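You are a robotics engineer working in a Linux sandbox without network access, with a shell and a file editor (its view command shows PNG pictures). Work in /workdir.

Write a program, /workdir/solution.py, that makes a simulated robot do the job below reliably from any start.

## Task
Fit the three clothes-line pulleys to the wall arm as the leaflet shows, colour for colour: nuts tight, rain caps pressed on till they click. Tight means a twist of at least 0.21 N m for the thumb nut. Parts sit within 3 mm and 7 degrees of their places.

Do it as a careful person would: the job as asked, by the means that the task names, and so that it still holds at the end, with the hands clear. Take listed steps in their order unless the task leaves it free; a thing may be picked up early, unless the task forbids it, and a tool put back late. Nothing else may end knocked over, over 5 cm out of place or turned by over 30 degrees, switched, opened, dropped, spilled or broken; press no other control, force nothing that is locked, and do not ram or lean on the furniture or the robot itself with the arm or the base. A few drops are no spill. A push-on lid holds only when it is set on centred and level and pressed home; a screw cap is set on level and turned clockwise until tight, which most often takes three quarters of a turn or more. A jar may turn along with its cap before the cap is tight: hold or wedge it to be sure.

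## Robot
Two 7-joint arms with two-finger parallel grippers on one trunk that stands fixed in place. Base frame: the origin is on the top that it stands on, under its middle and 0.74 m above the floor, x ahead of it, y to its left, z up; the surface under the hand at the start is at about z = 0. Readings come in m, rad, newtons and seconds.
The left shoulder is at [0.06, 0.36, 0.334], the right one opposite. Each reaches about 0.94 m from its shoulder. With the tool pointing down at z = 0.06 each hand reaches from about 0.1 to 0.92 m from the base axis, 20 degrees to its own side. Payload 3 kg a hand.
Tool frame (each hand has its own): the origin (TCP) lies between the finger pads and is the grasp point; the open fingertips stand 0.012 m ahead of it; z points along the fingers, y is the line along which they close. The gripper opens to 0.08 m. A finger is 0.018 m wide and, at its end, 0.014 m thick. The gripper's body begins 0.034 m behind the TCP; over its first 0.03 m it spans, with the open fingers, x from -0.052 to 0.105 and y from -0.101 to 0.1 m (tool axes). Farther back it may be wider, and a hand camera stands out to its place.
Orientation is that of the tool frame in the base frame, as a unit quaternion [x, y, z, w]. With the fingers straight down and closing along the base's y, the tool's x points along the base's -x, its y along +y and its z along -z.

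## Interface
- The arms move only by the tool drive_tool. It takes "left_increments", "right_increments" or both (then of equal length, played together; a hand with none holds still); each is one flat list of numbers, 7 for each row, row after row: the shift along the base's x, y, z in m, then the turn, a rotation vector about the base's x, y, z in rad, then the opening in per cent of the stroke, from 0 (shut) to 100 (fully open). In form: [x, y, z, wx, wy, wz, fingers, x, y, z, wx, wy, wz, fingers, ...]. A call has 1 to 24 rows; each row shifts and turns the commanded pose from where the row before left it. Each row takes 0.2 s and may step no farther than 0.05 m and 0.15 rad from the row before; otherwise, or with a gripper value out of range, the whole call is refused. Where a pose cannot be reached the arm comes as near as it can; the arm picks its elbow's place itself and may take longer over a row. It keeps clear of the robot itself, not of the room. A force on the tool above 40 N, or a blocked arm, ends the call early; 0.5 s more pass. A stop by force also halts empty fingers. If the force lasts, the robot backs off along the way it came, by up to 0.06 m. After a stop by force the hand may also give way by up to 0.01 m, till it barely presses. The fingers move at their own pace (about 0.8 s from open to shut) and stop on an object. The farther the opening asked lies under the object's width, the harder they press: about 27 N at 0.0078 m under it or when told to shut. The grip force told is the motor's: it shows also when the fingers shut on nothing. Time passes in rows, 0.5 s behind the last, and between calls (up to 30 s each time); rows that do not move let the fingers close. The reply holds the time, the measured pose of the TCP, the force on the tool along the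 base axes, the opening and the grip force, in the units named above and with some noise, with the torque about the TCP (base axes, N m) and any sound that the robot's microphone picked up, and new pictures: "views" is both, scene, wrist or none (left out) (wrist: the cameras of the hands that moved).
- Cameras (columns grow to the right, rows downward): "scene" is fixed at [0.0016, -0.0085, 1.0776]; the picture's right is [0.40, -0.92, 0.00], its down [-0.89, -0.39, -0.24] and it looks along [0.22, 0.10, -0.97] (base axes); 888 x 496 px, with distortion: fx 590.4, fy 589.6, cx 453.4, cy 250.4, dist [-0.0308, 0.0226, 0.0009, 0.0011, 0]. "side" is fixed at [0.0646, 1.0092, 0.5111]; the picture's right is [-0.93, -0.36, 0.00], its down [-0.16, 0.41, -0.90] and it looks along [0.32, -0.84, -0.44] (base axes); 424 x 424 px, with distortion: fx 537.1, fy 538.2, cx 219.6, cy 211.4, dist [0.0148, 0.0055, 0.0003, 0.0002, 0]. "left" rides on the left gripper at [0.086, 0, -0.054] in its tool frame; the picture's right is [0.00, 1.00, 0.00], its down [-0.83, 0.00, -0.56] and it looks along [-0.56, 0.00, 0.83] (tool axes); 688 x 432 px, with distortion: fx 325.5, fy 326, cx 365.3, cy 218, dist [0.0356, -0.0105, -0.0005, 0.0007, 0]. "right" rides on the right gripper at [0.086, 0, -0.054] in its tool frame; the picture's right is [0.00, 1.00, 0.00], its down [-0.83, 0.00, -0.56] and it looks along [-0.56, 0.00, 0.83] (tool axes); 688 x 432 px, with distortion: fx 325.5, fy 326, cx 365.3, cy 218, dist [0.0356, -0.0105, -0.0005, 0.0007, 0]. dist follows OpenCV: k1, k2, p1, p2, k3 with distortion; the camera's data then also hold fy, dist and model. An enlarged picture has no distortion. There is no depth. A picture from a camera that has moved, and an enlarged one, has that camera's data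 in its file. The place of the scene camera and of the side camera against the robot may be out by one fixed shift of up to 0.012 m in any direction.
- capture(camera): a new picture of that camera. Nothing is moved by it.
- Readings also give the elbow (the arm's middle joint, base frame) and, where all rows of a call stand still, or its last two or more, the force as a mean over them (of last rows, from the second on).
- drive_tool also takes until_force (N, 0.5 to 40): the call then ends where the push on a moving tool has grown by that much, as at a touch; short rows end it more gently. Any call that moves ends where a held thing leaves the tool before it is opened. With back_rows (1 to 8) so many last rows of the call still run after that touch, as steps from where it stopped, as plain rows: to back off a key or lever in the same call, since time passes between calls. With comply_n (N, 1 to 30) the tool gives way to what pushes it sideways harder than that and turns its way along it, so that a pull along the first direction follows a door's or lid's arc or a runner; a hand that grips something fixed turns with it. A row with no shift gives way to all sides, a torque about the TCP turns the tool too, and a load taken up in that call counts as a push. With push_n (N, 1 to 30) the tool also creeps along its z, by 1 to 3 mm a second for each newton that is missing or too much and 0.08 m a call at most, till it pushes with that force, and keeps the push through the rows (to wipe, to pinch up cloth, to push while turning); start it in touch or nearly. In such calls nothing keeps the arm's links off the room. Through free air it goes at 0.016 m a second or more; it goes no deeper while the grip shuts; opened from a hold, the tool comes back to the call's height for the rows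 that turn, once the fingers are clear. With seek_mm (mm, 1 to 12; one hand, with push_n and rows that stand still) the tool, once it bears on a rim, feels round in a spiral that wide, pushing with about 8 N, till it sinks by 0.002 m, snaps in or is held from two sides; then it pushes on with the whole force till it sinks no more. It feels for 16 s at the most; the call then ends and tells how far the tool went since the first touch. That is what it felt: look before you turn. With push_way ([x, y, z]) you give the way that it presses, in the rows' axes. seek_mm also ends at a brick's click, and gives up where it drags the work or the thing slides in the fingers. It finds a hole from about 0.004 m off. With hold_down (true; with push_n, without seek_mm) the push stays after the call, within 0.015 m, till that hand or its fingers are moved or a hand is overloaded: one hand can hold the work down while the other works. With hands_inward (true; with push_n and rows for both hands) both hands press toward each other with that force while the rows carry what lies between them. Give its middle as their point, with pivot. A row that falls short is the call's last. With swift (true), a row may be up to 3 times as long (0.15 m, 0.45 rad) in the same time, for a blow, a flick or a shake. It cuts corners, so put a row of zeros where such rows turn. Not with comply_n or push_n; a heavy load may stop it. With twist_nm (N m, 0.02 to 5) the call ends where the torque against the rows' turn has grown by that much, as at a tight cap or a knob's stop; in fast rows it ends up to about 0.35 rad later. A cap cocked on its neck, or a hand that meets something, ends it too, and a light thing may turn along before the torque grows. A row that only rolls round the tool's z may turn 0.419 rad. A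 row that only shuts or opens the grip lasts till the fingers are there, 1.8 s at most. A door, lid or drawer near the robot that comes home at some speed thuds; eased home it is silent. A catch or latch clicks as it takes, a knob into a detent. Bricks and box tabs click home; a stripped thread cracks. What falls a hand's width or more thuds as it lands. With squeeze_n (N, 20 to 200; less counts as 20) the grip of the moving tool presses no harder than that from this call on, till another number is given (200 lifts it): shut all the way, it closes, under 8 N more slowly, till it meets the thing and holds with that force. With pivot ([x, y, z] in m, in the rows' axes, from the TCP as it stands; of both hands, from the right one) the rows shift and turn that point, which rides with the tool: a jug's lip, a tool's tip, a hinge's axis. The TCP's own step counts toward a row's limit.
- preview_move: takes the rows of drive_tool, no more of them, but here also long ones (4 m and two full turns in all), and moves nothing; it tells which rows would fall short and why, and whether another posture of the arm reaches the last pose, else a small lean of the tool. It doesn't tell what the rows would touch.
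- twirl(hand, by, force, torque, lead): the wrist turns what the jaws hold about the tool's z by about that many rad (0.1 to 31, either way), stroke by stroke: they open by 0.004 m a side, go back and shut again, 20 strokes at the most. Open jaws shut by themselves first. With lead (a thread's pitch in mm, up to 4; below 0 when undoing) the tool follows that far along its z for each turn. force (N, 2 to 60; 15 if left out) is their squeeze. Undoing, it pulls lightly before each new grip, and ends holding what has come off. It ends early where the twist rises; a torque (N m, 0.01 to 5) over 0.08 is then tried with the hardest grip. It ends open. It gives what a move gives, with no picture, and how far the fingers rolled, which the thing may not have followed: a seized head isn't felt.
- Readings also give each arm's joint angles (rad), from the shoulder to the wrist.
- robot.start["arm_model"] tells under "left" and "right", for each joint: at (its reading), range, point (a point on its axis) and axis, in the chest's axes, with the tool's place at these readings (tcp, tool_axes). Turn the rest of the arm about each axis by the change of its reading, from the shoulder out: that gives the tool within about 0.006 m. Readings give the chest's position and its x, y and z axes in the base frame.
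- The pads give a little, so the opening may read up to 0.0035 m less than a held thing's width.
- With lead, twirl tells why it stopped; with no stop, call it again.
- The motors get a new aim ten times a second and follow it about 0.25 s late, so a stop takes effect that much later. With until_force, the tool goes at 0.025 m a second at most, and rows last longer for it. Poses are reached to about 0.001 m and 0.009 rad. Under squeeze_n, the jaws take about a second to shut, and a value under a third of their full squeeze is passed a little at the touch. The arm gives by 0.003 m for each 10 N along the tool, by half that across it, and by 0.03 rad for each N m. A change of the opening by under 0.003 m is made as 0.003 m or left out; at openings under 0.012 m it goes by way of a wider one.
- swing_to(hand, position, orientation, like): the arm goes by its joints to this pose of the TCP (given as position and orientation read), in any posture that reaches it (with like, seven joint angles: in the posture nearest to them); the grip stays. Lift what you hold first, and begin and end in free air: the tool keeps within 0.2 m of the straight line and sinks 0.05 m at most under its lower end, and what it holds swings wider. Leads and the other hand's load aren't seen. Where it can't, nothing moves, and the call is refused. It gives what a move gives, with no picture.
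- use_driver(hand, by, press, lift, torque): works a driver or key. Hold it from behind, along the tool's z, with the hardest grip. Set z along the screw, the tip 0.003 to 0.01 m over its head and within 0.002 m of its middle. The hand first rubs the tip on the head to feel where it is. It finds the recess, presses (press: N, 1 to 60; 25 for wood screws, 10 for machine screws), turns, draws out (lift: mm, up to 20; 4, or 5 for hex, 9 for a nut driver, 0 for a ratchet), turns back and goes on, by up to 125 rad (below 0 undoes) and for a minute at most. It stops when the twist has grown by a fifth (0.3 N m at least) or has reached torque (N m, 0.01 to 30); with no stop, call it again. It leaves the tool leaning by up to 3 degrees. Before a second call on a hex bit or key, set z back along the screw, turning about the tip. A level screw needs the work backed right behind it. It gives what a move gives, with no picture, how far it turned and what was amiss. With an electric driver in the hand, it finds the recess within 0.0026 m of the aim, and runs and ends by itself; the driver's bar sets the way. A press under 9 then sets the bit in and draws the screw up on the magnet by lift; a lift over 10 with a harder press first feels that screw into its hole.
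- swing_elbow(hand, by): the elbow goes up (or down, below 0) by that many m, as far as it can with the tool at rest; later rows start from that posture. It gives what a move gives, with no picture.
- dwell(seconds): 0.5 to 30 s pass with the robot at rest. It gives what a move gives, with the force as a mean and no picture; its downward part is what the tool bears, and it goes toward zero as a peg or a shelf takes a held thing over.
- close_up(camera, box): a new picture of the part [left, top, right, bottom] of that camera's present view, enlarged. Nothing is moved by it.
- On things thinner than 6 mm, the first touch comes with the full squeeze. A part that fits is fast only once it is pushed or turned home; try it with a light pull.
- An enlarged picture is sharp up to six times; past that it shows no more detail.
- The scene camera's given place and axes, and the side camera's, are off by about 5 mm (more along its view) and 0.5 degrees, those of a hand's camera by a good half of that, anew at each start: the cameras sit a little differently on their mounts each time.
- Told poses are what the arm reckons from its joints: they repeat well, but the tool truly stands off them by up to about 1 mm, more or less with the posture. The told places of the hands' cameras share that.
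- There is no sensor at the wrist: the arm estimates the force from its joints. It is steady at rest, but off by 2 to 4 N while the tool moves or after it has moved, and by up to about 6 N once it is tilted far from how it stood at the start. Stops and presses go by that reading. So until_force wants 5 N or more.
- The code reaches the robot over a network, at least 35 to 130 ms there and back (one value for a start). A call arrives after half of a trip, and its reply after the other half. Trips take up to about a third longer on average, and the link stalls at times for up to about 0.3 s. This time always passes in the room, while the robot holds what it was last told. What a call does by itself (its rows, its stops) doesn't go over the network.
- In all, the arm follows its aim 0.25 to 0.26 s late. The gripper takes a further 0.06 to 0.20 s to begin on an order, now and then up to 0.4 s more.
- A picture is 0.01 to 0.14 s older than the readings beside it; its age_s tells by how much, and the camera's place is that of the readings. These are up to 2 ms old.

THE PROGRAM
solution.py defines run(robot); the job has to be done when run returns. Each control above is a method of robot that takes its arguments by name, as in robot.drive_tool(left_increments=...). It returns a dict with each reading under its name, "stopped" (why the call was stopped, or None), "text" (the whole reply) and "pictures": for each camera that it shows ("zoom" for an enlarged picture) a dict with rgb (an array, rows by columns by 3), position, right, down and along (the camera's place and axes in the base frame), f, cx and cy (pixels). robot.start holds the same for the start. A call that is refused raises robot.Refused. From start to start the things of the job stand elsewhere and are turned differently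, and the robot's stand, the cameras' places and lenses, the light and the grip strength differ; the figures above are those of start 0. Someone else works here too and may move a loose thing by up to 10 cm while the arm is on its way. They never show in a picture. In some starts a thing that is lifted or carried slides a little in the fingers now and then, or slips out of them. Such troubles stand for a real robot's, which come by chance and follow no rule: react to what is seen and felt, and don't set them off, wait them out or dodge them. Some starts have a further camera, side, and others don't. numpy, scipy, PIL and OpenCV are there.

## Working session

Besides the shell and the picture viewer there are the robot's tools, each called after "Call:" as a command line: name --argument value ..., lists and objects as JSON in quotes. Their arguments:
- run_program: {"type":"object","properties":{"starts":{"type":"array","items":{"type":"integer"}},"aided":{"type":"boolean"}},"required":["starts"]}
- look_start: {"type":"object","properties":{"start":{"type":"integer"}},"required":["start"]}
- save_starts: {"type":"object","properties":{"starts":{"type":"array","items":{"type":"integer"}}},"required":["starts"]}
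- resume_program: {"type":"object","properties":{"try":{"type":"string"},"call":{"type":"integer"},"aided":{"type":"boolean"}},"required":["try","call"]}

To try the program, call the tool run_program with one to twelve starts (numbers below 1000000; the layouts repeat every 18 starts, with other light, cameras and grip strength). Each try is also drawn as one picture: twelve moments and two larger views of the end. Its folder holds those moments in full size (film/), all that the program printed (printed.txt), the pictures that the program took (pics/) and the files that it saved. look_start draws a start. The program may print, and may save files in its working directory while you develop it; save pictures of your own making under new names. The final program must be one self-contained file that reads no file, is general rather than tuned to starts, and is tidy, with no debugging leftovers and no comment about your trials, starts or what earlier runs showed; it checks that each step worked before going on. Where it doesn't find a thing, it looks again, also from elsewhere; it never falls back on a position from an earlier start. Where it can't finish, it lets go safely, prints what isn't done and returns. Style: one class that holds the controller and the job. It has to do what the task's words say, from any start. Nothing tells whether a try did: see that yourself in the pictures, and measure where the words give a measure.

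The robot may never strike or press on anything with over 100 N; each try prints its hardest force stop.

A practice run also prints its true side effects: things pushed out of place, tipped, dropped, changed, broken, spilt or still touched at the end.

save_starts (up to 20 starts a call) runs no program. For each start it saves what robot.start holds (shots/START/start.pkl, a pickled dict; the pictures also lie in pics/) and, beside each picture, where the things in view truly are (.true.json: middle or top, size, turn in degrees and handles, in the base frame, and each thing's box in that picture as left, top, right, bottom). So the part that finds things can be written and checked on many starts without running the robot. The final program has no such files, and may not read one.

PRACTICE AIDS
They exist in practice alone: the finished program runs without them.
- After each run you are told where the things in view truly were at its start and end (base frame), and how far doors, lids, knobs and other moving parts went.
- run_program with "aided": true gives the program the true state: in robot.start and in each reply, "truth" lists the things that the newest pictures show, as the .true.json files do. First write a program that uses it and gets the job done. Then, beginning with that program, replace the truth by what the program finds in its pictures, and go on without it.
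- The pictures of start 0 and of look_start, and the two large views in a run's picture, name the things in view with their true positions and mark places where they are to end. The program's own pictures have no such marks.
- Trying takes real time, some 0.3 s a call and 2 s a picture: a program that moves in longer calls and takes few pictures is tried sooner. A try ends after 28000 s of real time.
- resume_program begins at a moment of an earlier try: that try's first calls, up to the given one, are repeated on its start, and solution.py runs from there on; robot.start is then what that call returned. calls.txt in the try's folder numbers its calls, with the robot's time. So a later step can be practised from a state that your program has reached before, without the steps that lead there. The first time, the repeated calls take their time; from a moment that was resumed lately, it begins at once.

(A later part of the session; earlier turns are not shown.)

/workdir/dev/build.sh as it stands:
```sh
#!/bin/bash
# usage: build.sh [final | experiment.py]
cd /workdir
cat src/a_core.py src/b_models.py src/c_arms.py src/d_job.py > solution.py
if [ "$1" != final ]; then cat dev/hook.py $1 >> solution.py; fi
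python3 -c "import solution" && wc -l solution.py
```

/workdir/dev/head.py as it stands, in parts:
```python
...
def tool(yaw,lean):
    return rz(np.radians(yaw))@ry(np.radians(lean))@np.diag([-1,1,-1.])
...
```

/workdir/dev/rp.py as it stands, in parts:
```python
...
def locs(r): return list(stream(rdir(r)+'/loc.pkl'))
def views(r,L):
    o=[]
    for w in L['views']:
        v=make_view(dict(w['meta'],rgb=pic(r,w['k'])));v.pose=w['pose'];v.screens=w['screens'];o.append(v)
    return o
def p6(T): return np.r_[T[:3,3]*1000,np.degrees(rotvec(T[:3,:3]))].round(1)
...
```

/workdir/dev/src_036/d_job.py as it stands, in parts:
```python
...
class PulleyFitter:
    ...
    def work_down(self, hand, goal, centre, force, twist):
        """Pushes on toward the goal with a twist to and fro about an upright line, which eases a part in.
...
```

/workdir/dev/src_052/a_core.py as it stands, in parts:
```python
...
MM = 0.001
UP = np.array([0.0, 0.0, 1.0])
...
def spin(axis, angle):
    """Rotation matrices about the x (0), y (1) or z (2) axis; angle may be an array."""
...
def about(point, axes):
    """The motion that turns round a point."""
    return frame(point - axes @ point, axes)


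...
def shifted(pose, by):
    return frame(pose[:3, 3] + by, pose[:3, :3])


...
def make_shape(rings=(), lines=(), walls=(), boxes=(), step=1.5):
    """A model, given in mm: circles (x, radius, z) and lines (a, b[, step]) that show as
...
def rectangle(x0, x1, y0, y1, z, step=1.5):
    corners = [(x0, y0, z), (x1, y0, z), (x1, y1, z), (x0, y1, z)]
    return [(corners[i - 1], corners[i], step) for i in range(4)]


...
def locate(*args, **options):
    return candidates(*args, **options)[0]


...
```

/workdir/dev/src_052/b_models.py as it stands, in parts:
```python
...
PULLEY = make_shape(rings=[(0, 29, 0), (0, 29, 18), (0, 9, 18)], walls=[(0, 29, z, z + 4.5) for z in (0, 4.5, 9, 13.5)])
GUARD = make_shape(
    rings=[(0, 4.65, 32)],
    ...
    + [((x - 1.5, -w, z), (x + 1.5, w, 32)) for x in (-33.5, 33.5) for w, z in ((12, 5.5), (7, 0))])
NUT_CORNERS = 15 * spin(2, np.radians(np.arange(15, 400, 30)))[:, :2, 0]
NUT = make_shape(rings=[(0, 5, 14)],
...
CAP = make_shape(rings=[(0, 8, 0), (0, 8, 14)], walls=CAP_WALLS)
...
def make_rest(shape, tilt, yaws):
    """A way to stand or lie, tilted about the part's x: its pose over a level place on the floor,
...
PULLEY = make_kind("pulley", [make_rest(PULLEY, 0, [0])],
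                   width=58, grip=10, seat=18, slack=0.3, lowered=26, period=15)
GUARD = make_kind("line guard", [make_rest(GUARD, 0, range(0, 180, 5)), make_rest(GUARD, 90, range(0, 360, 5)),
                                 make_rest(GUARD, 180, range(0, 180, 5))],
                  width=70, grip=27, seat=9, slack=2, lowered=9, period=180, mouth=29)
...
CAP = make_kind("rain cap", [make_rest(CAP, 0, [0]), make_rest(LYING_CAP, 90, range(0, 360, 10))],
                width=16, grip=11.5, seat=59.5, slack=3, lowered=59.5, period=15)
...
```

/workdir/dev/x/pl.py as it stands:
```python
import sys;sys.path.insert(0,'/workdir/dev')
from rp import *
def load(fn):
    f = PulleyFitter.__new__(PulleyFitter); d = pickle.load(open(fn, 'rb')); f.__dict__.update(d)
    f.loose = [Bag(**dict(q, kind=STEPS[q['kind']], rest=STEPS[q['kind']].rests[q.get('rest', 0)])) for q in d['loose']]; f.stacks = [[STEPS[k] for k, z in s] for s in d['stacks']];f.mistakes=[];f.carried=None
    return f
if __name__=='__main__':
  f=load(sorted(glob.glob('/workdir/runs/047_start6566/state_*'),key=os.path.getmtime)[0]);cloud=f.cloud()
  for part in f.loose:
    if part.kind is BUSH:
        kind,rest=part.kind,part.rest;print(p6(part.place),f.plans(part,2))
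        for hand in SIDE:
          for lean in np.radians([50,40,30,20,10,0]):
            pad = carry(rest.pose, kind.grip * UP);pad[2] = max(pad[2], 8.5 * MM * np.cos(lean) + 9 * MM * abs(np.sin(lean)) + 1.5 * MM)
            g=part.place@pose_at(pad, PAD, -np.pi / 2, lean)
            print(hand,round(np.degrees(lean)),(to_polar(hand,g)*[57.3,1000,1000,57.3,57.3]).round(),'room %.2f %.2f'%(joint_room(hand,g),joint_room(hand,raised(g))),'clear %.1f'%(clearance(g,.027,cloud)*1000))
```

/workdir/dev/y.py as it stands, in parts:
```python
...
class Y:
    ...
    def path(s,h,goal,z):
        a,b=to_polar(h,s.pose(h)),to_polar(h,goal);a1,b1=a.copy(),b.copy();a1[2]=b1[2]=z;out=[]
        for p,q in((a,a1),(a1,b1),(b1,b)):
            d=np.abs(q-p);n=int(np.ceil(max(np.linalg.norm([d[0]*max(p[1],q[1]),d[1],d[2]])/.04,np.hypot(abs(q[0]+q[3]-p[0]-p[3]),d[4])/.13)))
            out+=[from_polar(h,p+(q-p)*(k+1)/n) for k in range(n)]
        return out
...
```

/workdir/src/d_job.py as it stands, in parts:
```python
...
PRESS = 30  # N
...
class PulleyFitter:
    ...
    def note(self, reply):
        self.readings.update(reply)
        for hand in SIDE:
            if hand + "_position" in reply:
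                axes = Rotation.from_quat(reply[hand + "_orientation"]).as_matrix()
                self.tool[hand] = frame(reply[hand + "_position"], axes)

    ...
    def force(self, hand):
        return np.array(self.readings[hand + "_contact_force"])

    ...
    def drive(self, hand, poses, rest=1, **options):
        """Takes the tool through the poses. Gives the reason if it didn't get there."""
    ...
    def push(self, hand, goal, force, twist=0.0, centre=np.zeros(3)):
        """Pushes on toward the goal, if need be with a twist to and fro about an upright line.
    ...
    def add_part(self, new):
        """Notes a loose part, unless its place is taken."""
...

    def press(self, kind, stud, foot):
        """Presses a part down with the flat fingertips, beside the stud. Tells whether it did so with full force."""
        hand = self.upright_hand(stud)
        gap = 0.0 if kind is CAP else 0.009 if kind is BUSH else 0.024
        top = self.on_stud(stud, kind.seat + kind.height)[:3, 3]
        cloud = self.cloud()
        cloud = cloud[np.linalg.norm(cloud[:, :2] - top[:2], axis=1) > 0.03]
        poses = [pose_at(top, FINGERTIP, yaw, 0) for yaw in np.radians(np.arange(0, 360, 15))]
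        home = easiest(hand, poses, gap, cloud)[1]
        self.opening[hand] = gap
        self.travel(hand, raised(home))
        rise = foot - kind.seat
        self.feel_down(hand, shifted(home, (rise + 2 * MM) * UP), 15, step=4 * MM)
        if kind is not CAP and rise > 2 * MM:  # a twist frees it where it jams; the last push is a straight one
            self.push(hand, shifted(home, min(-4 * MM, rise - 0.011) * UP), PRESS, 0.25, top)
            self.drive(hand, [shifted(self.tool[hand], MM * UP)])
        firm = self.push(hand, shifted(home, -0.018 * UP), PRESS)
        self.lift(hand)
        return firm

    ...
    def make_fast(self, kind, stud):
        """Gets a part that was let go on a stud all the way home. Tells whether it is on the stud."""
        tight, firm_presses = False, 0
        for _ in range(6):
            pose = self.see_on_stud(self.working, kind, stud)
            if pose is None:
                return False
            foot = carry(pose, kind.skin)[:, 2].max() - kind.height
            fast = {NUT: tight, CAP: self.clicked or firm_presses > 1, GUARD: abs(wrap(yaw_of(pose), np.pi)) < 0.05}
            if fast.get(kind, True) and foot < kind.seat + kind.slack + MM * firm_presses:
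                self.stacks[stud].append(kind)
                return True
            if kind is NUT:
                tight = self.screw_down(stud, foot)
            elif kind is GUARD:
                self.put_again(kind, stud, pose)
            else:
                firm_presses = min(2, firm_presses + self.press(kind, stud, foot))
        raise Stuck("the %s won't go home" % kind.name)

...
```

```bash
cd /workdir; sed -n 293,500p src/d_job.py
```

```text
        return arm

    def spot_parts(self, view, middle, half):
        """Forgets the loose parts in an area and gives those that the view shows there, each with its rank.
        Parts of the kind that is needed next are also looked for lying."""
        def inside(pose, margin):
            return np.all(np.abs(pose[:2, 3] - middle) < np.array(half) - margin)

        self.loose = [part for part in self.loose
                      if not (inside(part.pose, 0.035) and in_sight(view, part.pose[None, :3, 3])[0])]
        seen = []
        for size, kind in enumerate((PULLEY, GUARD, NUT, BUSH, CAP)):
            for rest in kind.rests if kind is self.next_kind() else kind.rests[:1]:
                poses = [flat(*middle, 2 * MM, yaw) @ rest.pose for yaw in rest.yaws]
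                for pose, share in candidates(rest.shape, poses, [view], (*half, 0), 1.5 * MM, rest.freedom, keep=10):
                    place = pose @ invert(rest.pose)
                    mistakes = sum(rest is taken and not apart(place, at, 8 * MM, 1) for taken, at in self.mistakes)
                    share -= 0.1 * rest.upset + 0.15 * mistakes
                    if share > 0.38 and inside(place, 0.015) and abs(place[2, 3] - 2 * MM) < 9 * MM:
                        place = levelled(place, self.floor_at(place[:3, 3]))
                        part = Bag(kind=kind, rest=rest, place=place, pose=place @ rest.pose, doubtful=share < 0.48,
                                   colour=colour_of(view, kind, pose))
                        seen.append(((part.doubtful, size, -share), part))
        return seen

    def add_part(self, new):
        """Notes a loose part, unless its place is taken."""
        taken = [(part.kind.shape, part.pose) for part in self.loose]
        taken += [(self.assembly(), self.arm), (POSTS, np.eye(4))]
        points = carry(new.pose, new.kind.skin)
        if (all(distance(shape, carry(invert(pose), points)).min() > -MM for shape, pose in taken)
                and all(np.linalg.norm(new.place[:2, 3] - part.place[:2, 3]) > 0.014 for part in self.loose)):
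            self.loose.append(new)

    def scan(self, hand, x, y):
        """Looks for the loose parts round a place."""
        self.opening[hand] = OPEN
        self.go_overhead(hand, x, y)
        half, seen = (0.115, 0.17), []
        for middle in np.array([(x - 0.075, y), (x + 0.075, y)]):
            corners = [(*(middle + np.multiply(half, signs)), 0.0)
                       for signs in itertools.product((-0.9, 0.9), repeat=2)]
            seen += self.spot_parts(self.look(hand, corners), middle, half)
        for _, part in sorted(seen, key=lambda ranked: ranked[0]):
            self.add_part(part)

    def survey(self):
        for hand in SIDE:
            self.lift(hand, 0.34)
        self.find_arm("left")
        self.read_leaflet("left")
        for hand in SIDE:
            self.calibrate(hand)
            for x, y in OUTLOOKS[hand]:
                self.go_overhead(hand, x, y)
                tray = self.spot_tray(self.look(hand))
                if tray is not None:
                    self.scan(hand, *tray[:2, 3])
                    break

    # ------------------------------------------------------------ taking a part

    def hands_for(self, pose):
        return sorted(SIDE, key=lambda hand: np.linalg.norm(pose[:2, 3] - SHOULDER[hand][:2]))

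    def plan_put(self, hand, kind, stud, held, cloud):
        poses = [self.on_stud(stud, kind.lowered) @ turn @ invert(held) for turn in turns(kind.period)]
        return easiest(hand, poses, min(OPEN, kind.width + 0.008), cloud)

    def plans(self, part, stud):
        """The better ways to take a part: on to the stud where the grip allows that, else just off its place."""
        kind, rest, cloud, plans = part.kind, part.rest, self.cloud(), []
        for rank, hand in enumerate(self.hands_for(part.pose)):
            for cost, grasp, width in grips(kind, rest):
                cost += 3 * rank + 4 * part.doubtful
                if sum(plan.cost < cost + 0.3 for plan in plans) >= 3:
                    continue
                held = invert(grasp) @ rest.pose
                poses = [part.place @ turn @ grasp for turn in turns(2 * np.pi if rest.on_side else kind.period)]
                pick_cost, grasp = easiest(hand, poses, min(OPEN, width + 0.012), cloud)
                cost += pick_cost
                goal = None if rest.upset or width != kind.width else stud
                if cost < np.inf and goal is not None:
                    cost += self.plan_put(hand, kind, stud, held, cloud)[0]
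                if cost < np.inf:
                    plans.append(Bag(cost=cost, hand=hand, part=part, stud=goal, grasp=grasp, held=held, width=width))
        return plans

    def best_of(self, plans):
        for plan in sorted(plans, key=lambda plan: plan.cost):
            self.take_turn(plan.hand)
            if self.reaches(plan.hand, plan.grasp):
                return plan
        return None

    def choose(self, kind, studs):
        """The easiest way to bring a loose part of this kind to one of the studs."""
        plans = []
        for part in self.loose:
            fitting = [stud for stud in studs if part.colour in (None, self.colours[stud])]
            if part.kind is kind and fitting:
                plans += self.plans(part, fitting[0])
        return self.best_of(plans)

    def make_room(self, kind):
        """A way to move a part that leaves the fingers no room beside one of this kind."""
        wanted = [cKDTree(carry(part.pose, kind.skin)) for part in self.loose if part.kind is kind]
        near = [part for part in self.loose
                if any(tree.query(carry(part.pose, part.kind.skin))[0].min() < 0.024 for tree in wanted)]
        return self.best_of(plan for part in near for plan in self.plans(part, None))

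    def pick(self, plan):
        hand, part, kind, rest = plan.hand, plan.part, plan.part.kind, plan.part.rest
        self.opening[hand] = min(OPEN, plan.width + 0.012)
        self.travel(hand, shifted(plan.grasp, 0.04 * UP))
        expected = plan.grasp @ plan.held @ invert(rest.pose)
        half = (0.012, 0.012, 0)
        view = self.look(hand, np.vstack([carry(part.pose, kind.skin) + shift for shift in lattice(half, half[0])]))
        poses = [expected @ flat(0, 0, -MM, yaw) @ rest.pose for yaw in (0, -0.1, 0.1, -0.2, 0.2)[:len(rest.yaws)]]
        pose, share = locate(rest.shape, poses, [view], half, MM, rest.freedom, [(self.assembly(), self.arm)])
        self.loose = [other for other in self.loose if other is not part]
        if share < 0.4 or colour_of(view, kind, pose) != part.colour:
            self.mistakes.append((rest, part.place))
            raise Mishap("the %s is not where it was" % kind.name)
        self.grip(plan, levelled(pose @ invert(rest.pose), expected[2, 3]) @ rest.pose @ invert(plan.held), plan.held)

    def grip(self, plan, grasp, held):
        hand, kind = plan.hand, plan.part.kind
        self.move_to(hand, shifted(grasp, 0.025 * UP))
        if self.feel_down(hand, grasp, 8, step=4 * MM):
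            if self.tool[hand][2, 3] > grasp[2, 3] + 3 * MM:
                raise Mishap("the fingers met something on their way to the %s" % kind.name)
            self.move_to(hand, shifted(self.tool[hand], MM * UP))
        self.set_fingers(hand, 0, squeeze_n=30)
        self.check_hold(hand, kind, plan.width)
        self.carried = Bag(kind=kind, held=held)

    def check_hold(self, hand, kind, width=None):
        if self.gap(hand) < 0.01:
            self.carried = None
        if not -3.5 * MM < self.gap(hand) - (width or kind.width) < 2 * MM:
            raise Mishap("the %s is not between the fingers" % kind.name)

    def let_go(self, hand):
        """Takes the load off the hand, opens it a little and draws it up."""
        push = self.force(hand)[2]
        if push > 5:
            self.drive(hand, [shifted(self.aim[hand], push * 0.3 * MM * UP)])
        if self.opening[hand] == 0:
            self.set_fingers(hand, self.gap(hand) + 0.01)
        self.carried = None
        self.lift(hand)

    def trouble_after(self, kind, pose):
        """How awkward it would be to turn a part upright that is let go in a pose."""
        rest = min(kind.rests, key=lambda rest: abs(tilt_of(rest.pose) - tilt_of(pose)))
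        if not rest.upset:
            return 0.0
        x, y, _ = carry(pose, kind.height / 2 * UP)
        yaw = np.arctan2(pose[0, 2], -pose[1, 2]) if rest.on_side else yaw_of(pose)
        place = flat(x, y, self.floor_at((x, y, 0)), yaw)
        part = Bag(kind=kind, rest=rest, place=place, pose=place @ rest.pose, doubtful=False)
        return min((plan.cost for plan in self.plans(part, None)), default=50.0)

    def set_down(self, hand):
        """Stands the carried part on a free place, as upright as the hand can hold it."""
        kind, held, cloud = self.carried.kind, self.carried.held, self.cloud()
        spots = lattice((0.11, 0.4), 0.02) + (0.33, self.arm[1, 3])
        free = cKDTree(cloud[:, :2]).query(spots)[0] - np.hypot(*kind.skin[:, :2].T).max()
        radius = np.linalg.norm(spots - SHOULDER[hand][:2], axis=1)
        awkward = 0.02 / np.clip(free, 1e-6, 0.1) + 2 * np.abs(radius - 0.45)
        spots = [spots[i] for i in np.argsort(awkward)[:60:4] if free[i] > 0.01]
        leans = np.radians(np.arange(-40, 51, 5))
        for lean in sorted(leans, key=lambda lean: tilt_of(hand_pose((0, 0, 0), 0, lean) @ held) + 0.3 * abs(lean)):
            low = carry(hand_pose((0, 0, 0), 0, lean) @ held, kind.skin)[:, 2].min()
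            poses = [hand_pose((*spot, self.floor_at((*spot, 0)) - low), yaw, lean)
                     for spot in spots for yaw in np.arange(12) * np.pi / 6]
            costs = np.array([strain(hand, pose, min(OPEN, self.gap(hand) + 0.011), cloud) for pose in poses])
            easy = [i for i in np.argsort(costs)[:40] if costs[i] < 4]
            for i in sorted(easy, key=lambda i: costs[i] + self.trouble_after(kind, poses[i] @ held))[:2]:
                if self.reaches(hand, poses[i]):
                    self.unclear.append(poses[i][:2, 3])
                    self.travel(hand, shifted(poses[i], 0.025 * UP))
                    self.feel_down(hand, shifted(poses[i], -6 * MM * UP), 6)
                    return self.let_go(hand)
        raise Stuck("there is no place to set the %s down" % kind.name)

    # ------------------------------------------------------------ putting it on

    def measure_held(self, view, hand, kind, held):
        """The part's pose in the hand: it may have slid or swung between the pads."""
        swings = [about(PAD, spin(1, angle)) for angle in np.radians(np.arange(-48, 49, 4))]
        rolls = [flat(0, 0, 0, yaw) for yaw in ((0, -0.17, 0.17) if kind is NUT else (0,))]
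        freedom = [MM, 3 * MM, 3 * MM, 0.05, 0.01, 0.1 if kind is NUT else 0.02]

        def look_for(tried, half):
            poses = [self.tool[hand] @ swing @ held @ roll for swing in tried for roll in rolls]
            return locate(kind.shape, poses, [view], [half] * 3, MM, freedom)

        pose, share = look_for([np.eye(4)], 2 * MM)
        if share < 0.55:
            swung, swung_share = look_for(swings, 0.01)
            if swung_share > share + 0.15:
                pose, share = swung, swung_share
        if share < 0.3:
            raise Mishap("the %s can't be made out in the fingers" % kind.name)
        return invert(self.tool[hand]) @ pose
```

```bash
cd /workdir; cat dev/x/base.py; cat dev/x/exp.py; cat dev/x/g2.py; ls runs | tail -20
```

```text
STATE='/workdir/runs/052_start30005/state_104.pkl'
def prepare(f,h,stud,foot):
    f.note(f.robot.start); f.aim=dict(f.tool); f.working=h
    kind=PULLEY;top=f.on_stud(stud,.036)[:3,3];cloud=f.cloud();cloud=cloud[np.linalg.norm(cloud[:,:2]-top[:2],axis=1)>.03]
    home=easiest(h,[pose_at(top,FINGERTIP,y,0) for y in np.radians(np.arange(0,360,15))],.024,cloud)[1]
    f.opening[h]=.024;f.travel(h,raised(home));f.feel_down(h,shifted(home,(foot-.018+.001)*UP),15,step=4*MM)
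    return home,top
def say(f,h,t): print(t,(f.tool[h][:3,3]*1000).round(1),f.force(h),f.readings[h+'_wrist_torque'],'t%.0f'%f.readings['time'])
STATE='/workdir/runs/052_start30005/state_104.pkl'
def prepare(f,h,stud,foot):
    f.note(f.robot.start); f.aim=dict(f.tool); f.working=h
    kind=PULLEY;top=f.on_stud(stud,.036)[:3,3];cloud=f.cloud();cloud=cloud[np.linalg.norm(cloud[:,:2]-top[:2],axis=1)>.03]
    home=easiest(h,[pose_at(top,FINGERTIP,y,0) for y in np.radians(np.arange(0,360,15))],.024,cloud)[1]
    f.opening[h]=.024;f.travel(h,raised(home));f.feel_down(h,shifted(home,(foot-.018+.001)*UP),15,step=4*MM)
    return home,top
def say(f,h,t): print(t,(f.tool[h][:3,3]*1000).round(1),f.force(h),f.readings[h+'_wrist_torque'],'t%.0f'%f.readings['time'])
def experiment(f):
    h='right';home,top=prepare(f,h,0,.0297)
    f.drive(h,[],rest=3,push_n=28);say(f,h,'hold')
    for w in (.25,.25,.25,.5,.5):
        a=f.aim[h];f.drive(h,[about(top,spin(2,w*t))@a for t in [.25,.5,.75,1,.75,.5,.25,0,-.25,-.5,-.75,-1,-.75,-.5,-.25,0]],rest=2,push_n=28);say(f,h,'twist %.2f'%w)
        if f.tool[h][2,3]<.0485: break
    f.lift(h)
import sys;sys.path.insert(0,'/workdir/dev/x')
from pl import *
from multiprocessing import Pool
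B=[((-35, -12, 29), (35, 12, 32))] + [((x - 1.5, -w, z), (x + 1.5, w, 32)) for x in (-33.5, 33.5) for w, z in ((12, 5.5), (7, 0))]
TOP=make_shape(lines=[((-35,12,32),(35,12,32),3),((-32,12,29),(32,12,29),3)]+[((x,12,5.5),(x,12,29),2) for x in (-35,-32,32,35)]+[((x,7,0),(x,7,5),2) for x in (-35,-32,32,35)],boxes=B)
R={'old':GUARD.rests[1],'top':make_rest(TOP,90,range(0,360,5))}
def job(a):
    r,i=a;L=[L for L in locs(r) if L['i']==i][0];v=views(r,L)[0];middle,half=L['poses'],L['half'];o='%s P%d'%(r[-5:],L['views'][0]['k'])
    for n,rest in R.items():
        poses=[flat(*middle,2*MM,yaw)@rest.pose for yaw in rest.yaws]
        c=candidates(rest.shape,poses,[v],(*half,0),1.5*MM,rest.freedom,keep=10)[:2]
        o+=' | '+n+' '+' '.join('%s %.2f'%(p6(p@invert(rest.pose))[[0,1,2,5]].round().astype(int),s) for p,s in c)
    return o
J=[(r,L['i']) for r in ('052_start30013','049_start20000','051_start20000') for L in locs(r) if L['who']=='spot_parts' and (L['views'][0]['k']>(60 if r[:3]!='051' else 0))]
with Pool(8) as p: print(*p.map(job,J),sep='\n')
049_start20009
049_start20010
049_start20011
050_start20000
051_start20000
052_start30002
052_start30003
052_start30004
052_start30005
052_start30006
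052_start30007
052_start30008
052_start30009
052_start30010
052_start30011
052_start30012
052_start30013
053_start30005
054_start30005
055_start30005
```

```bash
cd /workdir; tail -22 runs/055_start30005/log.txt | cut -c1-230; echo; tail -25 runs/054_start30005/log.txt | cut -c1-230; grep -n "press" runs/052_start30006/log.txt | head -20 | cut -c1-150
```

```text
   #1 t224 r n3 d[-0.9 -1.2  0.4] w0.12 g30  -> [359.2 237.1 114.9] F [-0.3, 0.9, -1.9] Tz -0.09 gap 23.8 0.1  
   #2 t228 r n15 d[  0.    0.  -54.3] w0.00 g30 {'until_force': 15} -> [359.  237.2  61. ] F [-1.0, 2.0, 3.5] Tz 0.07 gap 23.8 0.1  
   #3 t229 r n3 d[0. 0. 0.] w0.00 g30 {'push_n': 28} -> [359.4 238.3  58.8] F [-5.6, -7.4, 26.4] Tz 0.0 gap 23.8 0.0  
   #4 t233 r n18 d[0. 0. 0.] w0.00 g30 {'push_n': 28} -> [359.  238.6  58.3] F [-5.8, -10.1, 28.6] Tz -0.01 gap 23.8 0.3  
   #5 t237 r n18 d[0. 0. 0.] w0.00 g30 {'push_n': 28} -> [358.7 238.5  47.4] F [-5.1, -9.8, 27.8] Tz -0.05 gap 23.8 0.3  
   #6 t239 r n4 d[ 0.   0.  54.3] w0.00 g30  -> [358.6 237.3  88.5] F [-1.9, 0.9, -0.5] Tz -0.05 gap 23.8 0.0  

   #1 t224 r n3 d[-0.9 -1.2  0.4] w0.12 g30  -> [359.3 237.3 115.3] F [-0.1, 0.2, -0.7] Tz -0.18 gap 23.8 0.1  
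   #2 t228 r n15 d[  0.    0.  -54.3] w0.00 g30 {'until_force': 15} -> [358.9 237.3  61.1] F [-1.7, 0.9, 2.1] Tz 0.12 gap 23.8 0.1  
   #3 t229 r n3 d[0. 0. 0.] w0.00 g30 {'push_n': 28} -> [359.5 238.4  58.7] F [-7.1, -6.6, 26.7] Tz 0.02 gap 23.8 0.0  
   #4 t230 r n5 d[-1.1 -1.   0. ] w0.00 g30 {'push_n': 28} -> [359.4 238.5  58.6] F [-5.7, -6.0, 27.9] Tz 0.03 gap 23.8 0.3  
   #5 t232 r n5 d[-0.9 -0.9  0. ] w0.00 g30 {'push_n': 28} -> [359.3 238.3  58.2] F [-1.2, -2.5, 27.4] Tz 0.05 gap 23.8 0.1  
   #6 t234 r n5 d[-0.2 -0.4  0. ] w0.00 g30 {'push_n': 28} -> [358.9 238.4  56.5] F [0.1, -2.0, 26.6] Tz 0.06 gap 23.8 0.1  
   #7 t239 r n23 d[0. 0. 0.] w0.00 g30 {'push_n': 28} -> [358.9 238.4  54.8] F [0.0, -4.8, 27.4] Tz 0.01 gap 23.8 0.1  
   #8 t244 r n23 d[0. 0. 0.] w0.00 g30 {'push_n': 28} -> [358.8 238.5  54.4] F [-1.1, -0.2, 27.4] Tz -0.02 gap 23.8 0.1  
   #9 t248 r n18 d[ 0. -0.  0.] w0.00 g30 {'push_n': 28} -> [358.4 237.9  47.7] F [-2.6, -3.4, 26.7] Tz -0.05 gap 23.8 0.0  
   #10 t253 r n18 d[ 0. -0.  0.] w0.00 g30 {'push_n': 28} -> [358.1 238.1  47.6] F [-2.8, -3.9, 28.5] Tz -0.02 gap 23.8 0.1  
   #11 t254 r n4 d[ 0.   0.  56.3] w0.00 g30  -> [356.7 234.4  88.1] F [-0.9, 1.2, 0.7] Tz -0.01 gap 23.8 0.1  
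204:> press (pulley, 2, 0.0288) [423/38]
211:< press True
257:> press (pulley, 0, 0.0343) [538/44]
266:< press True
274:> press (pulley, 0, 0.0245) [613/45]
281:< press True
289:> press (pulley, 0, 0.0242) [665/45]
296:< press True
304:> press (pulley, 0, 0.0235) [724/46]
311:< press True
319:> press (pulley, 0, 0.0231) [782/46]
326:< press True
334:> press (pulley, 0, 0.0226) [846/47]
341:< press True
```

```bash
cd /workdir; python3 - <<'E'
import re
p='src/d_job.py';s=open(p).read()
old=s[s.index("        if kind is not CAP and rise > 2 * MM:"):s.index("        firm = self.push(hand, shifted(home, -0.018 * UP), PRESS)")]
s=s.replace(old,"""        if kind is not CAP and rise > 2 * MM:
            self.work_down(hand, home, top)
""")
s=s.replace('''    def press(self, kind, stud, foot):
''','''    def work_down(self, hand, home, centre):
        """Keeps up a push and twists to and fro under it, which frees a part that jams on its way down."""
        self.drive(hand, [], rest=3, push_n=PRESS - 2)
        for twist in (0.25, 0.25, 0.35, 0.35, 0.5, 0.5):
            if self.tool[hand][2, 3] < home[2, 3] + MM:
                break
            eased = shifted(self.aim[hand], 0.12 * MM * self.force(hand) * (1, 1, 0))
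            angles = twist * np.sin(np.linspace(0, 2 * np.pi, 23)[1:])
            self.drive(hand, [about(centre, spin(2, angle)) @ eased for angle in angles], rest=2, push_n=PRESS - 2)
        self.aim[hand] = self.tool[hand]
        self.drive(hand, [shifted(self.aim[hand], 0.02 * UP)], rest=2)

    def press(self, kind, stud, foot):
''')
s=s.replace("""        tight, firm_presses = False, 0
        for _ in range(6):""","""        tight, firm_presses = False, 0
        for _ in range(8):""")
s=s.replace("""        half, seen = (0.115, 0.17), []
""","""        half, seen = (0.115, 0.17), []
        lying = [part for part in self.loose if part.rest.upset and not part.doubtful]
""")
s=s.replace("""            self.add_part(part)

    def survey""","""            self.add_part(part)
        for part in lying:  # these are easily missed, so one miss only makes them doubtful
            self.add_part(Bag(**dict(vars(part), doubtful=True)))

    def survey""")
open(p,'w').write(s)
p='src/b_models.py';s=open(p).read()
old=s[s.index("GUARD = make_shape("):s.index("NUT_CORNERS =")]
new='''GUARD_BOXES = [((-35, -12, 29), (35, 12, 32)),
               *[((x - 1.5, -w, z), (x + 1.5, w, 32)) for x in (-33.5, 33.5) for w, z in ((12, 5.5), (7, 0))]]
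GUARD = make_shape(
    rings=[(0, 4.65, 32)],
    lines=rectangle(-34.75, 34.75, -11.95, 11.95, 32, 2) + [((-32, y, 29), (32, y, 29), 4) for y in (-12, 12)]
    + [((x, y, 5.5), (x, y, 29), 3) for x in (-35, -32, 32, 35) for y in (-12, 12)]
    + [((x, -7, 0), (x, 7, 0), 3) for x in (-35, -32, 32, 35)],
    boxes=GUARD_BOXES)
LYING_GUARD = make_shape(
    lines=[((-35, 12, 32), (35, 12, 32), 3), ((-32, 12, 29), (32, 12, 29), 3)]
    + [((x, y, low), (x, y, high), 2) for x in (-35, -32, 32, 35) for y, low, high in ((12, 5.5, 29), (7, 0, 5))],
    boxes=GUARD_BOXES)
'''
s=s.replace(old,new)
s=s.replace('''[make_rest(GUARD, 0, range(0, 180, 5)), make_rest(GUARD, 90, range(0, 360, 5)),
                                 make_rest(GUARD, 180, range(0, 180, 5))],''','''[make_rest(GUARD, 0, range(0, 180, 5)), make_rest(LYING_GUARD, 90, range(0, 360, 5)),
                                 make_rest(GUARD, 180, range(0, 180, 5))],''')
open(p,'w').write(s)
E
grep -n "rest.shape\|\.shape" src/c_arms.py; grep -n "Bag" src/a_core.py | head -3; dev/build.sh; awk 'length>120' solution.py | head -3 | cut -c1-100; cat dev/x/pl.py; grep -n "locate pick" runs/051_start20000/log.txt | head; grep -n "> pick" runs/051_start20000/log.txt | head
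```

```text
5:from types import SimpleNamespace as Bag
114:    return Bag(points=np.vstack(points) * MM, tangents=np.vstack(tangents),
125:    return Bag(points=np.vstack([s.points + (x, 0, z) for s, x, z in pieces]),
1559 solution.py
    if isinstance(x, Bag) and hasattr(x, 'grasp'): return 'plan(%s %s %s stud %s polar %s)' % (x.han
            d = dict(rep); d['pictures'] = {k: {a: (b if a != 'rgb' else cv2.imencode('.jpg', b, [1,
                _log('   #%d t%.0f %s n%d d%s w%.2f g%.0f' % (s.n, rep['time'], h[0], len(inc), (inc
import sys;sys.path.insert(0,'/workdir/dev')
from rp import *
def load(fn):
    f = PulleyFitter.__new__(PulleyFitter); d = pickle.load(open(fn, 'rb')); f.__dict__.update(d)
    f.loose = [Bag(**dict(q, kind=STEPS[q['kind']], rest=STEPS[q['kind']].rests[q.get('rest', 0)])) for q in d['loose']]; f.stacks = [[STEPS[k] for k, z in s] for s in d['stacks']];f.mistakes=[];f.carried=None
    return f
if __name__=='__main__':
  f=load(sorted(glob.glob('/workdir/runs/047_start6566/state_*'),key=os.path.getmtime)[0]);cloud=f.cloud()
  for part in f.loose:
    if part.kind is BUSH:
        kind,rest=part.kind,part.rest;print(p6(part.place),f.plans(part,2))
        for hand in SIDE:
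          for lean in np.radians([50,40,30,20,10,0]):
            pad = carry(rest.pose, kind.grip * UP);pad[2] = max(pad[2], 8.5 * MM * np.cos(lean) + 9 * MM * abs(np.sin(lean)) + 1.5 * MM)
            g=part.place@pose_at(pad, PAD, -np.pi / 2, lean)
            print(hand,round(np.degrees(lean)),(to_polar(hand,g)*[57.3,1000,1000,57.3,57.3]).round(),'room %.2f %.2f'%(joint_room(hand,g),joint_room(hand,raised(g))),'clear %.1f'%(clearance(g,.027,cloud)*1000))
8:     locate pick [324.5 -92.6   2.7  -0.   -0.    5.4] share 0.80 L1
32:     locate pick [429.6  21.9  -0.8   0.    0.   29.5] share 0.73 L4
72:     locate pick [ 411.3 -120.    14.7    4.1 -124.6 -126.1] share 0.55 L9
100:     locate pick [236.4 166.6  10.7  52.1  90.4  91.1] share 0.73 L12
123:     locate pick [389.7 483.3  15.7  90.    0.1   0.1] share 0.80 L15
145:     locate pick [ 390.   478.3    3.4   -0.    -0.  -179.7] share 0.70 L18
5:> pick (plan(right line guard None stud None polar [ 45. 376.  38. -40.  -0.])) [2/1]
29:> pick (plan(left line guard None stud 1 polar [-42. 501.  30. -18.  -0.])) [77/10]
69:> pick (plan(right line guard None stud None polar [ 37. 444.  30.  56.  50.])) [145/12]
97:> pick (plan(left line guard None stud None polar [-42. 269.  26.  72.  20.])) [246/26]
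120:> pick (plan(left line guard None stud None polar [  16.  343.   25. -106.   45.])) [329/36]
142:> pick (plan(left line guard None stud 2 polar [ 20. 351.  34.  70.  -0.])) [408/49]
```

```bash
cd /workdir; cat > dev/x/g3.py <<'E'
import sys;sys.path.insert(0,'/workdir/dev/x')
from pl import *
r='051_start20000';rest=GUARD.rests[1]
for L in locs(r):
    if L['i'] in (9,12,15):
        vs=views(r,L)
        pose,share=locate(rest.shape,L['poses'],vs,L['half'],L['step'],*L['a'],**L['kw'])
        print(L['i'],p6(L['r'][0]),round(L['r'][1],2),'new',p6(pose),round(share,2))
print(rest.pose.round(4),rest.freedom, make_rest(GUARD,90,[0]).pose.round(4))
E
python3 dev/x/g3.py
cat > dev/x/exp.py <<'E'
STATE='/workdir/runs/052_start30005/state_104.pkl'
def experiment(f):
    f.note(f.robot.start); f.aim=dict(f.tool); f.working='right'
    print(f.press(PULLEY,0,.0297)); print(f.make_fast(PULLEY,0))
E
dev/build.sh dev/x/exp.py
```

```text
9 [ 411.3 -120.    14.7    4.1 -124.6 -126.1] 0.55 new [ 411.3 -120.2   14.8    4.1 -125.5 -125.2] 0.52
12 [236.4 166.6  10.7  52.1  90.4  91.1] 0.73 new [236.3 166.6  11.   52.4  91.   90.7] 0.86
15 [389.7 483.3  15.7  90.    0.1   0.1] 0.8 new [389.6 483.2  15.3  89.8   0.    0. ] 0.72
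1563 solution.py
Traceback (most recent call last):
  File "/workdir/dev/x/g3.py", line 9, in <module>
    print(rest.pose.round(4),rest.freedom, make_rest(GUARD,90,[0]).pose.round(4))
                                           ~~~~~~~~~^^^^^^^^^^^^^^
  File "<string>", line 58, in make_rest
  File "<string>", line 166, in skin
AttributeError: 'Kind' object has no attribute 'boxes'
```

Call:
resume_program --try "052_start30005" --call 116

```text
start 30005: the program ran to its end; ended at 263 s after 18 calls; force stops 0; side effects: none; picture: runs/056_start30005/film.png
truly, at the start (base frame, m): wall arm middle [0.347, 0.163, 0.034], turned -99.0 degrees; axle bush middle [0.181, 0.423, 0.016], turned -88.0 degrees; green pulley middle [0.361, 0.518, 0.013], turned -88.0 degrees; line guard middle [0.194, -0.107, 0.02], turned 0.0 degrees; axle bush middle [0.273, 0.427, 0.016], turned -88.0 degrees; red pulley middle [0.177, 0.51, 0.013], turned -88.0 degrees; line guard middle [0.293, -0.107, 0.02], turned 0.0 degrees; axle bush middle [0.365, 0.431, 0.016], turned -88.0 degrees; blue pulley middle [0.269, 0.514, 0.013], turned -88.0 degrees; line guard middle [0.392, -0.107, 0.02], turned 0.0 degrees; thumb nut middle [0.201, -0.167, 0.011], turned -90.0 degrees; rain cap middle [0.202, -0.221, 0.013], turned -90.0 degrees; thumb nut middle [0.293, -0.167, 0.011], turned -90.0 degrees; rain cap middle [0.294, -0.221, 0.013], turned -90.0 degrees; thumb nut middle [0.385, -0.167, 0.011], turned -90.0 degrees; rain cap middle [0.386, -0.221, 0.013], turned -90.0 degrees
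truly, at the end (base frame, m): wall arm middle [0.347, 0.164, 0.034], turned -99.0 degrees; axle bush middle [0.327, 0.04, 0.026], turned -141.0 degrees; green pulley middle [0.359, 0.238, 0.027], turned -136.0 degrees; line guard middle [0.194, -0.107, 0.02], turned 0.0 degrees; axle bush middle [0.343, 0.138, 0.026], turned -141.0 degrees; red pulley middle [0.177, 0.51, 0.013], turned -88.0 degrees; line guard middle [0.293, -0.107, 0.02], turned 0.0 degrees; axle bush middle [0.359, 0.237, 0.026], turned 175.0 degrees; blue pulley middle [0.269, 0.514, 0.013], turned -88.0 degrees; line guard middle [0.392, -0.107, 0.02], turned 0.0 degrees; thumb nut middle [0.201, -0.167, 0.011], turned -90.0 degrees; rain cap middle [0.202, -0.221, 0.013], turned -90.0 degrees; thumb nut middle [0.293, -0.167, 0.011], turned -90.0 degrees; rain cap middle [0.294, -0.221, 0.013], turned -90.0 degrees; thumb nut middle [0.385, -0.167, 0.011], turned -90.0 degrees; rain cap middle [0.386, -0.221, 0.013], turned -90.0 degrees
True
True
```

```bash
cd /workdir; rm -rf dev/src_057; cp -r src dev/src_057; dev/build.sh final; python3 -m pyflakes solution.py 2>/dev/null | head; awk 'length>120' solution.py | wc -l; head -5 runs/056_start30005/calls.txt | cut -c1-200
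```

```text
1469 solution.py
0
1 1.2 s drive_tool
2 2.5 s drive_tool
3 5.3 s drive_tool
4 7.7 s drive_tool
5 7.9 s capture
```

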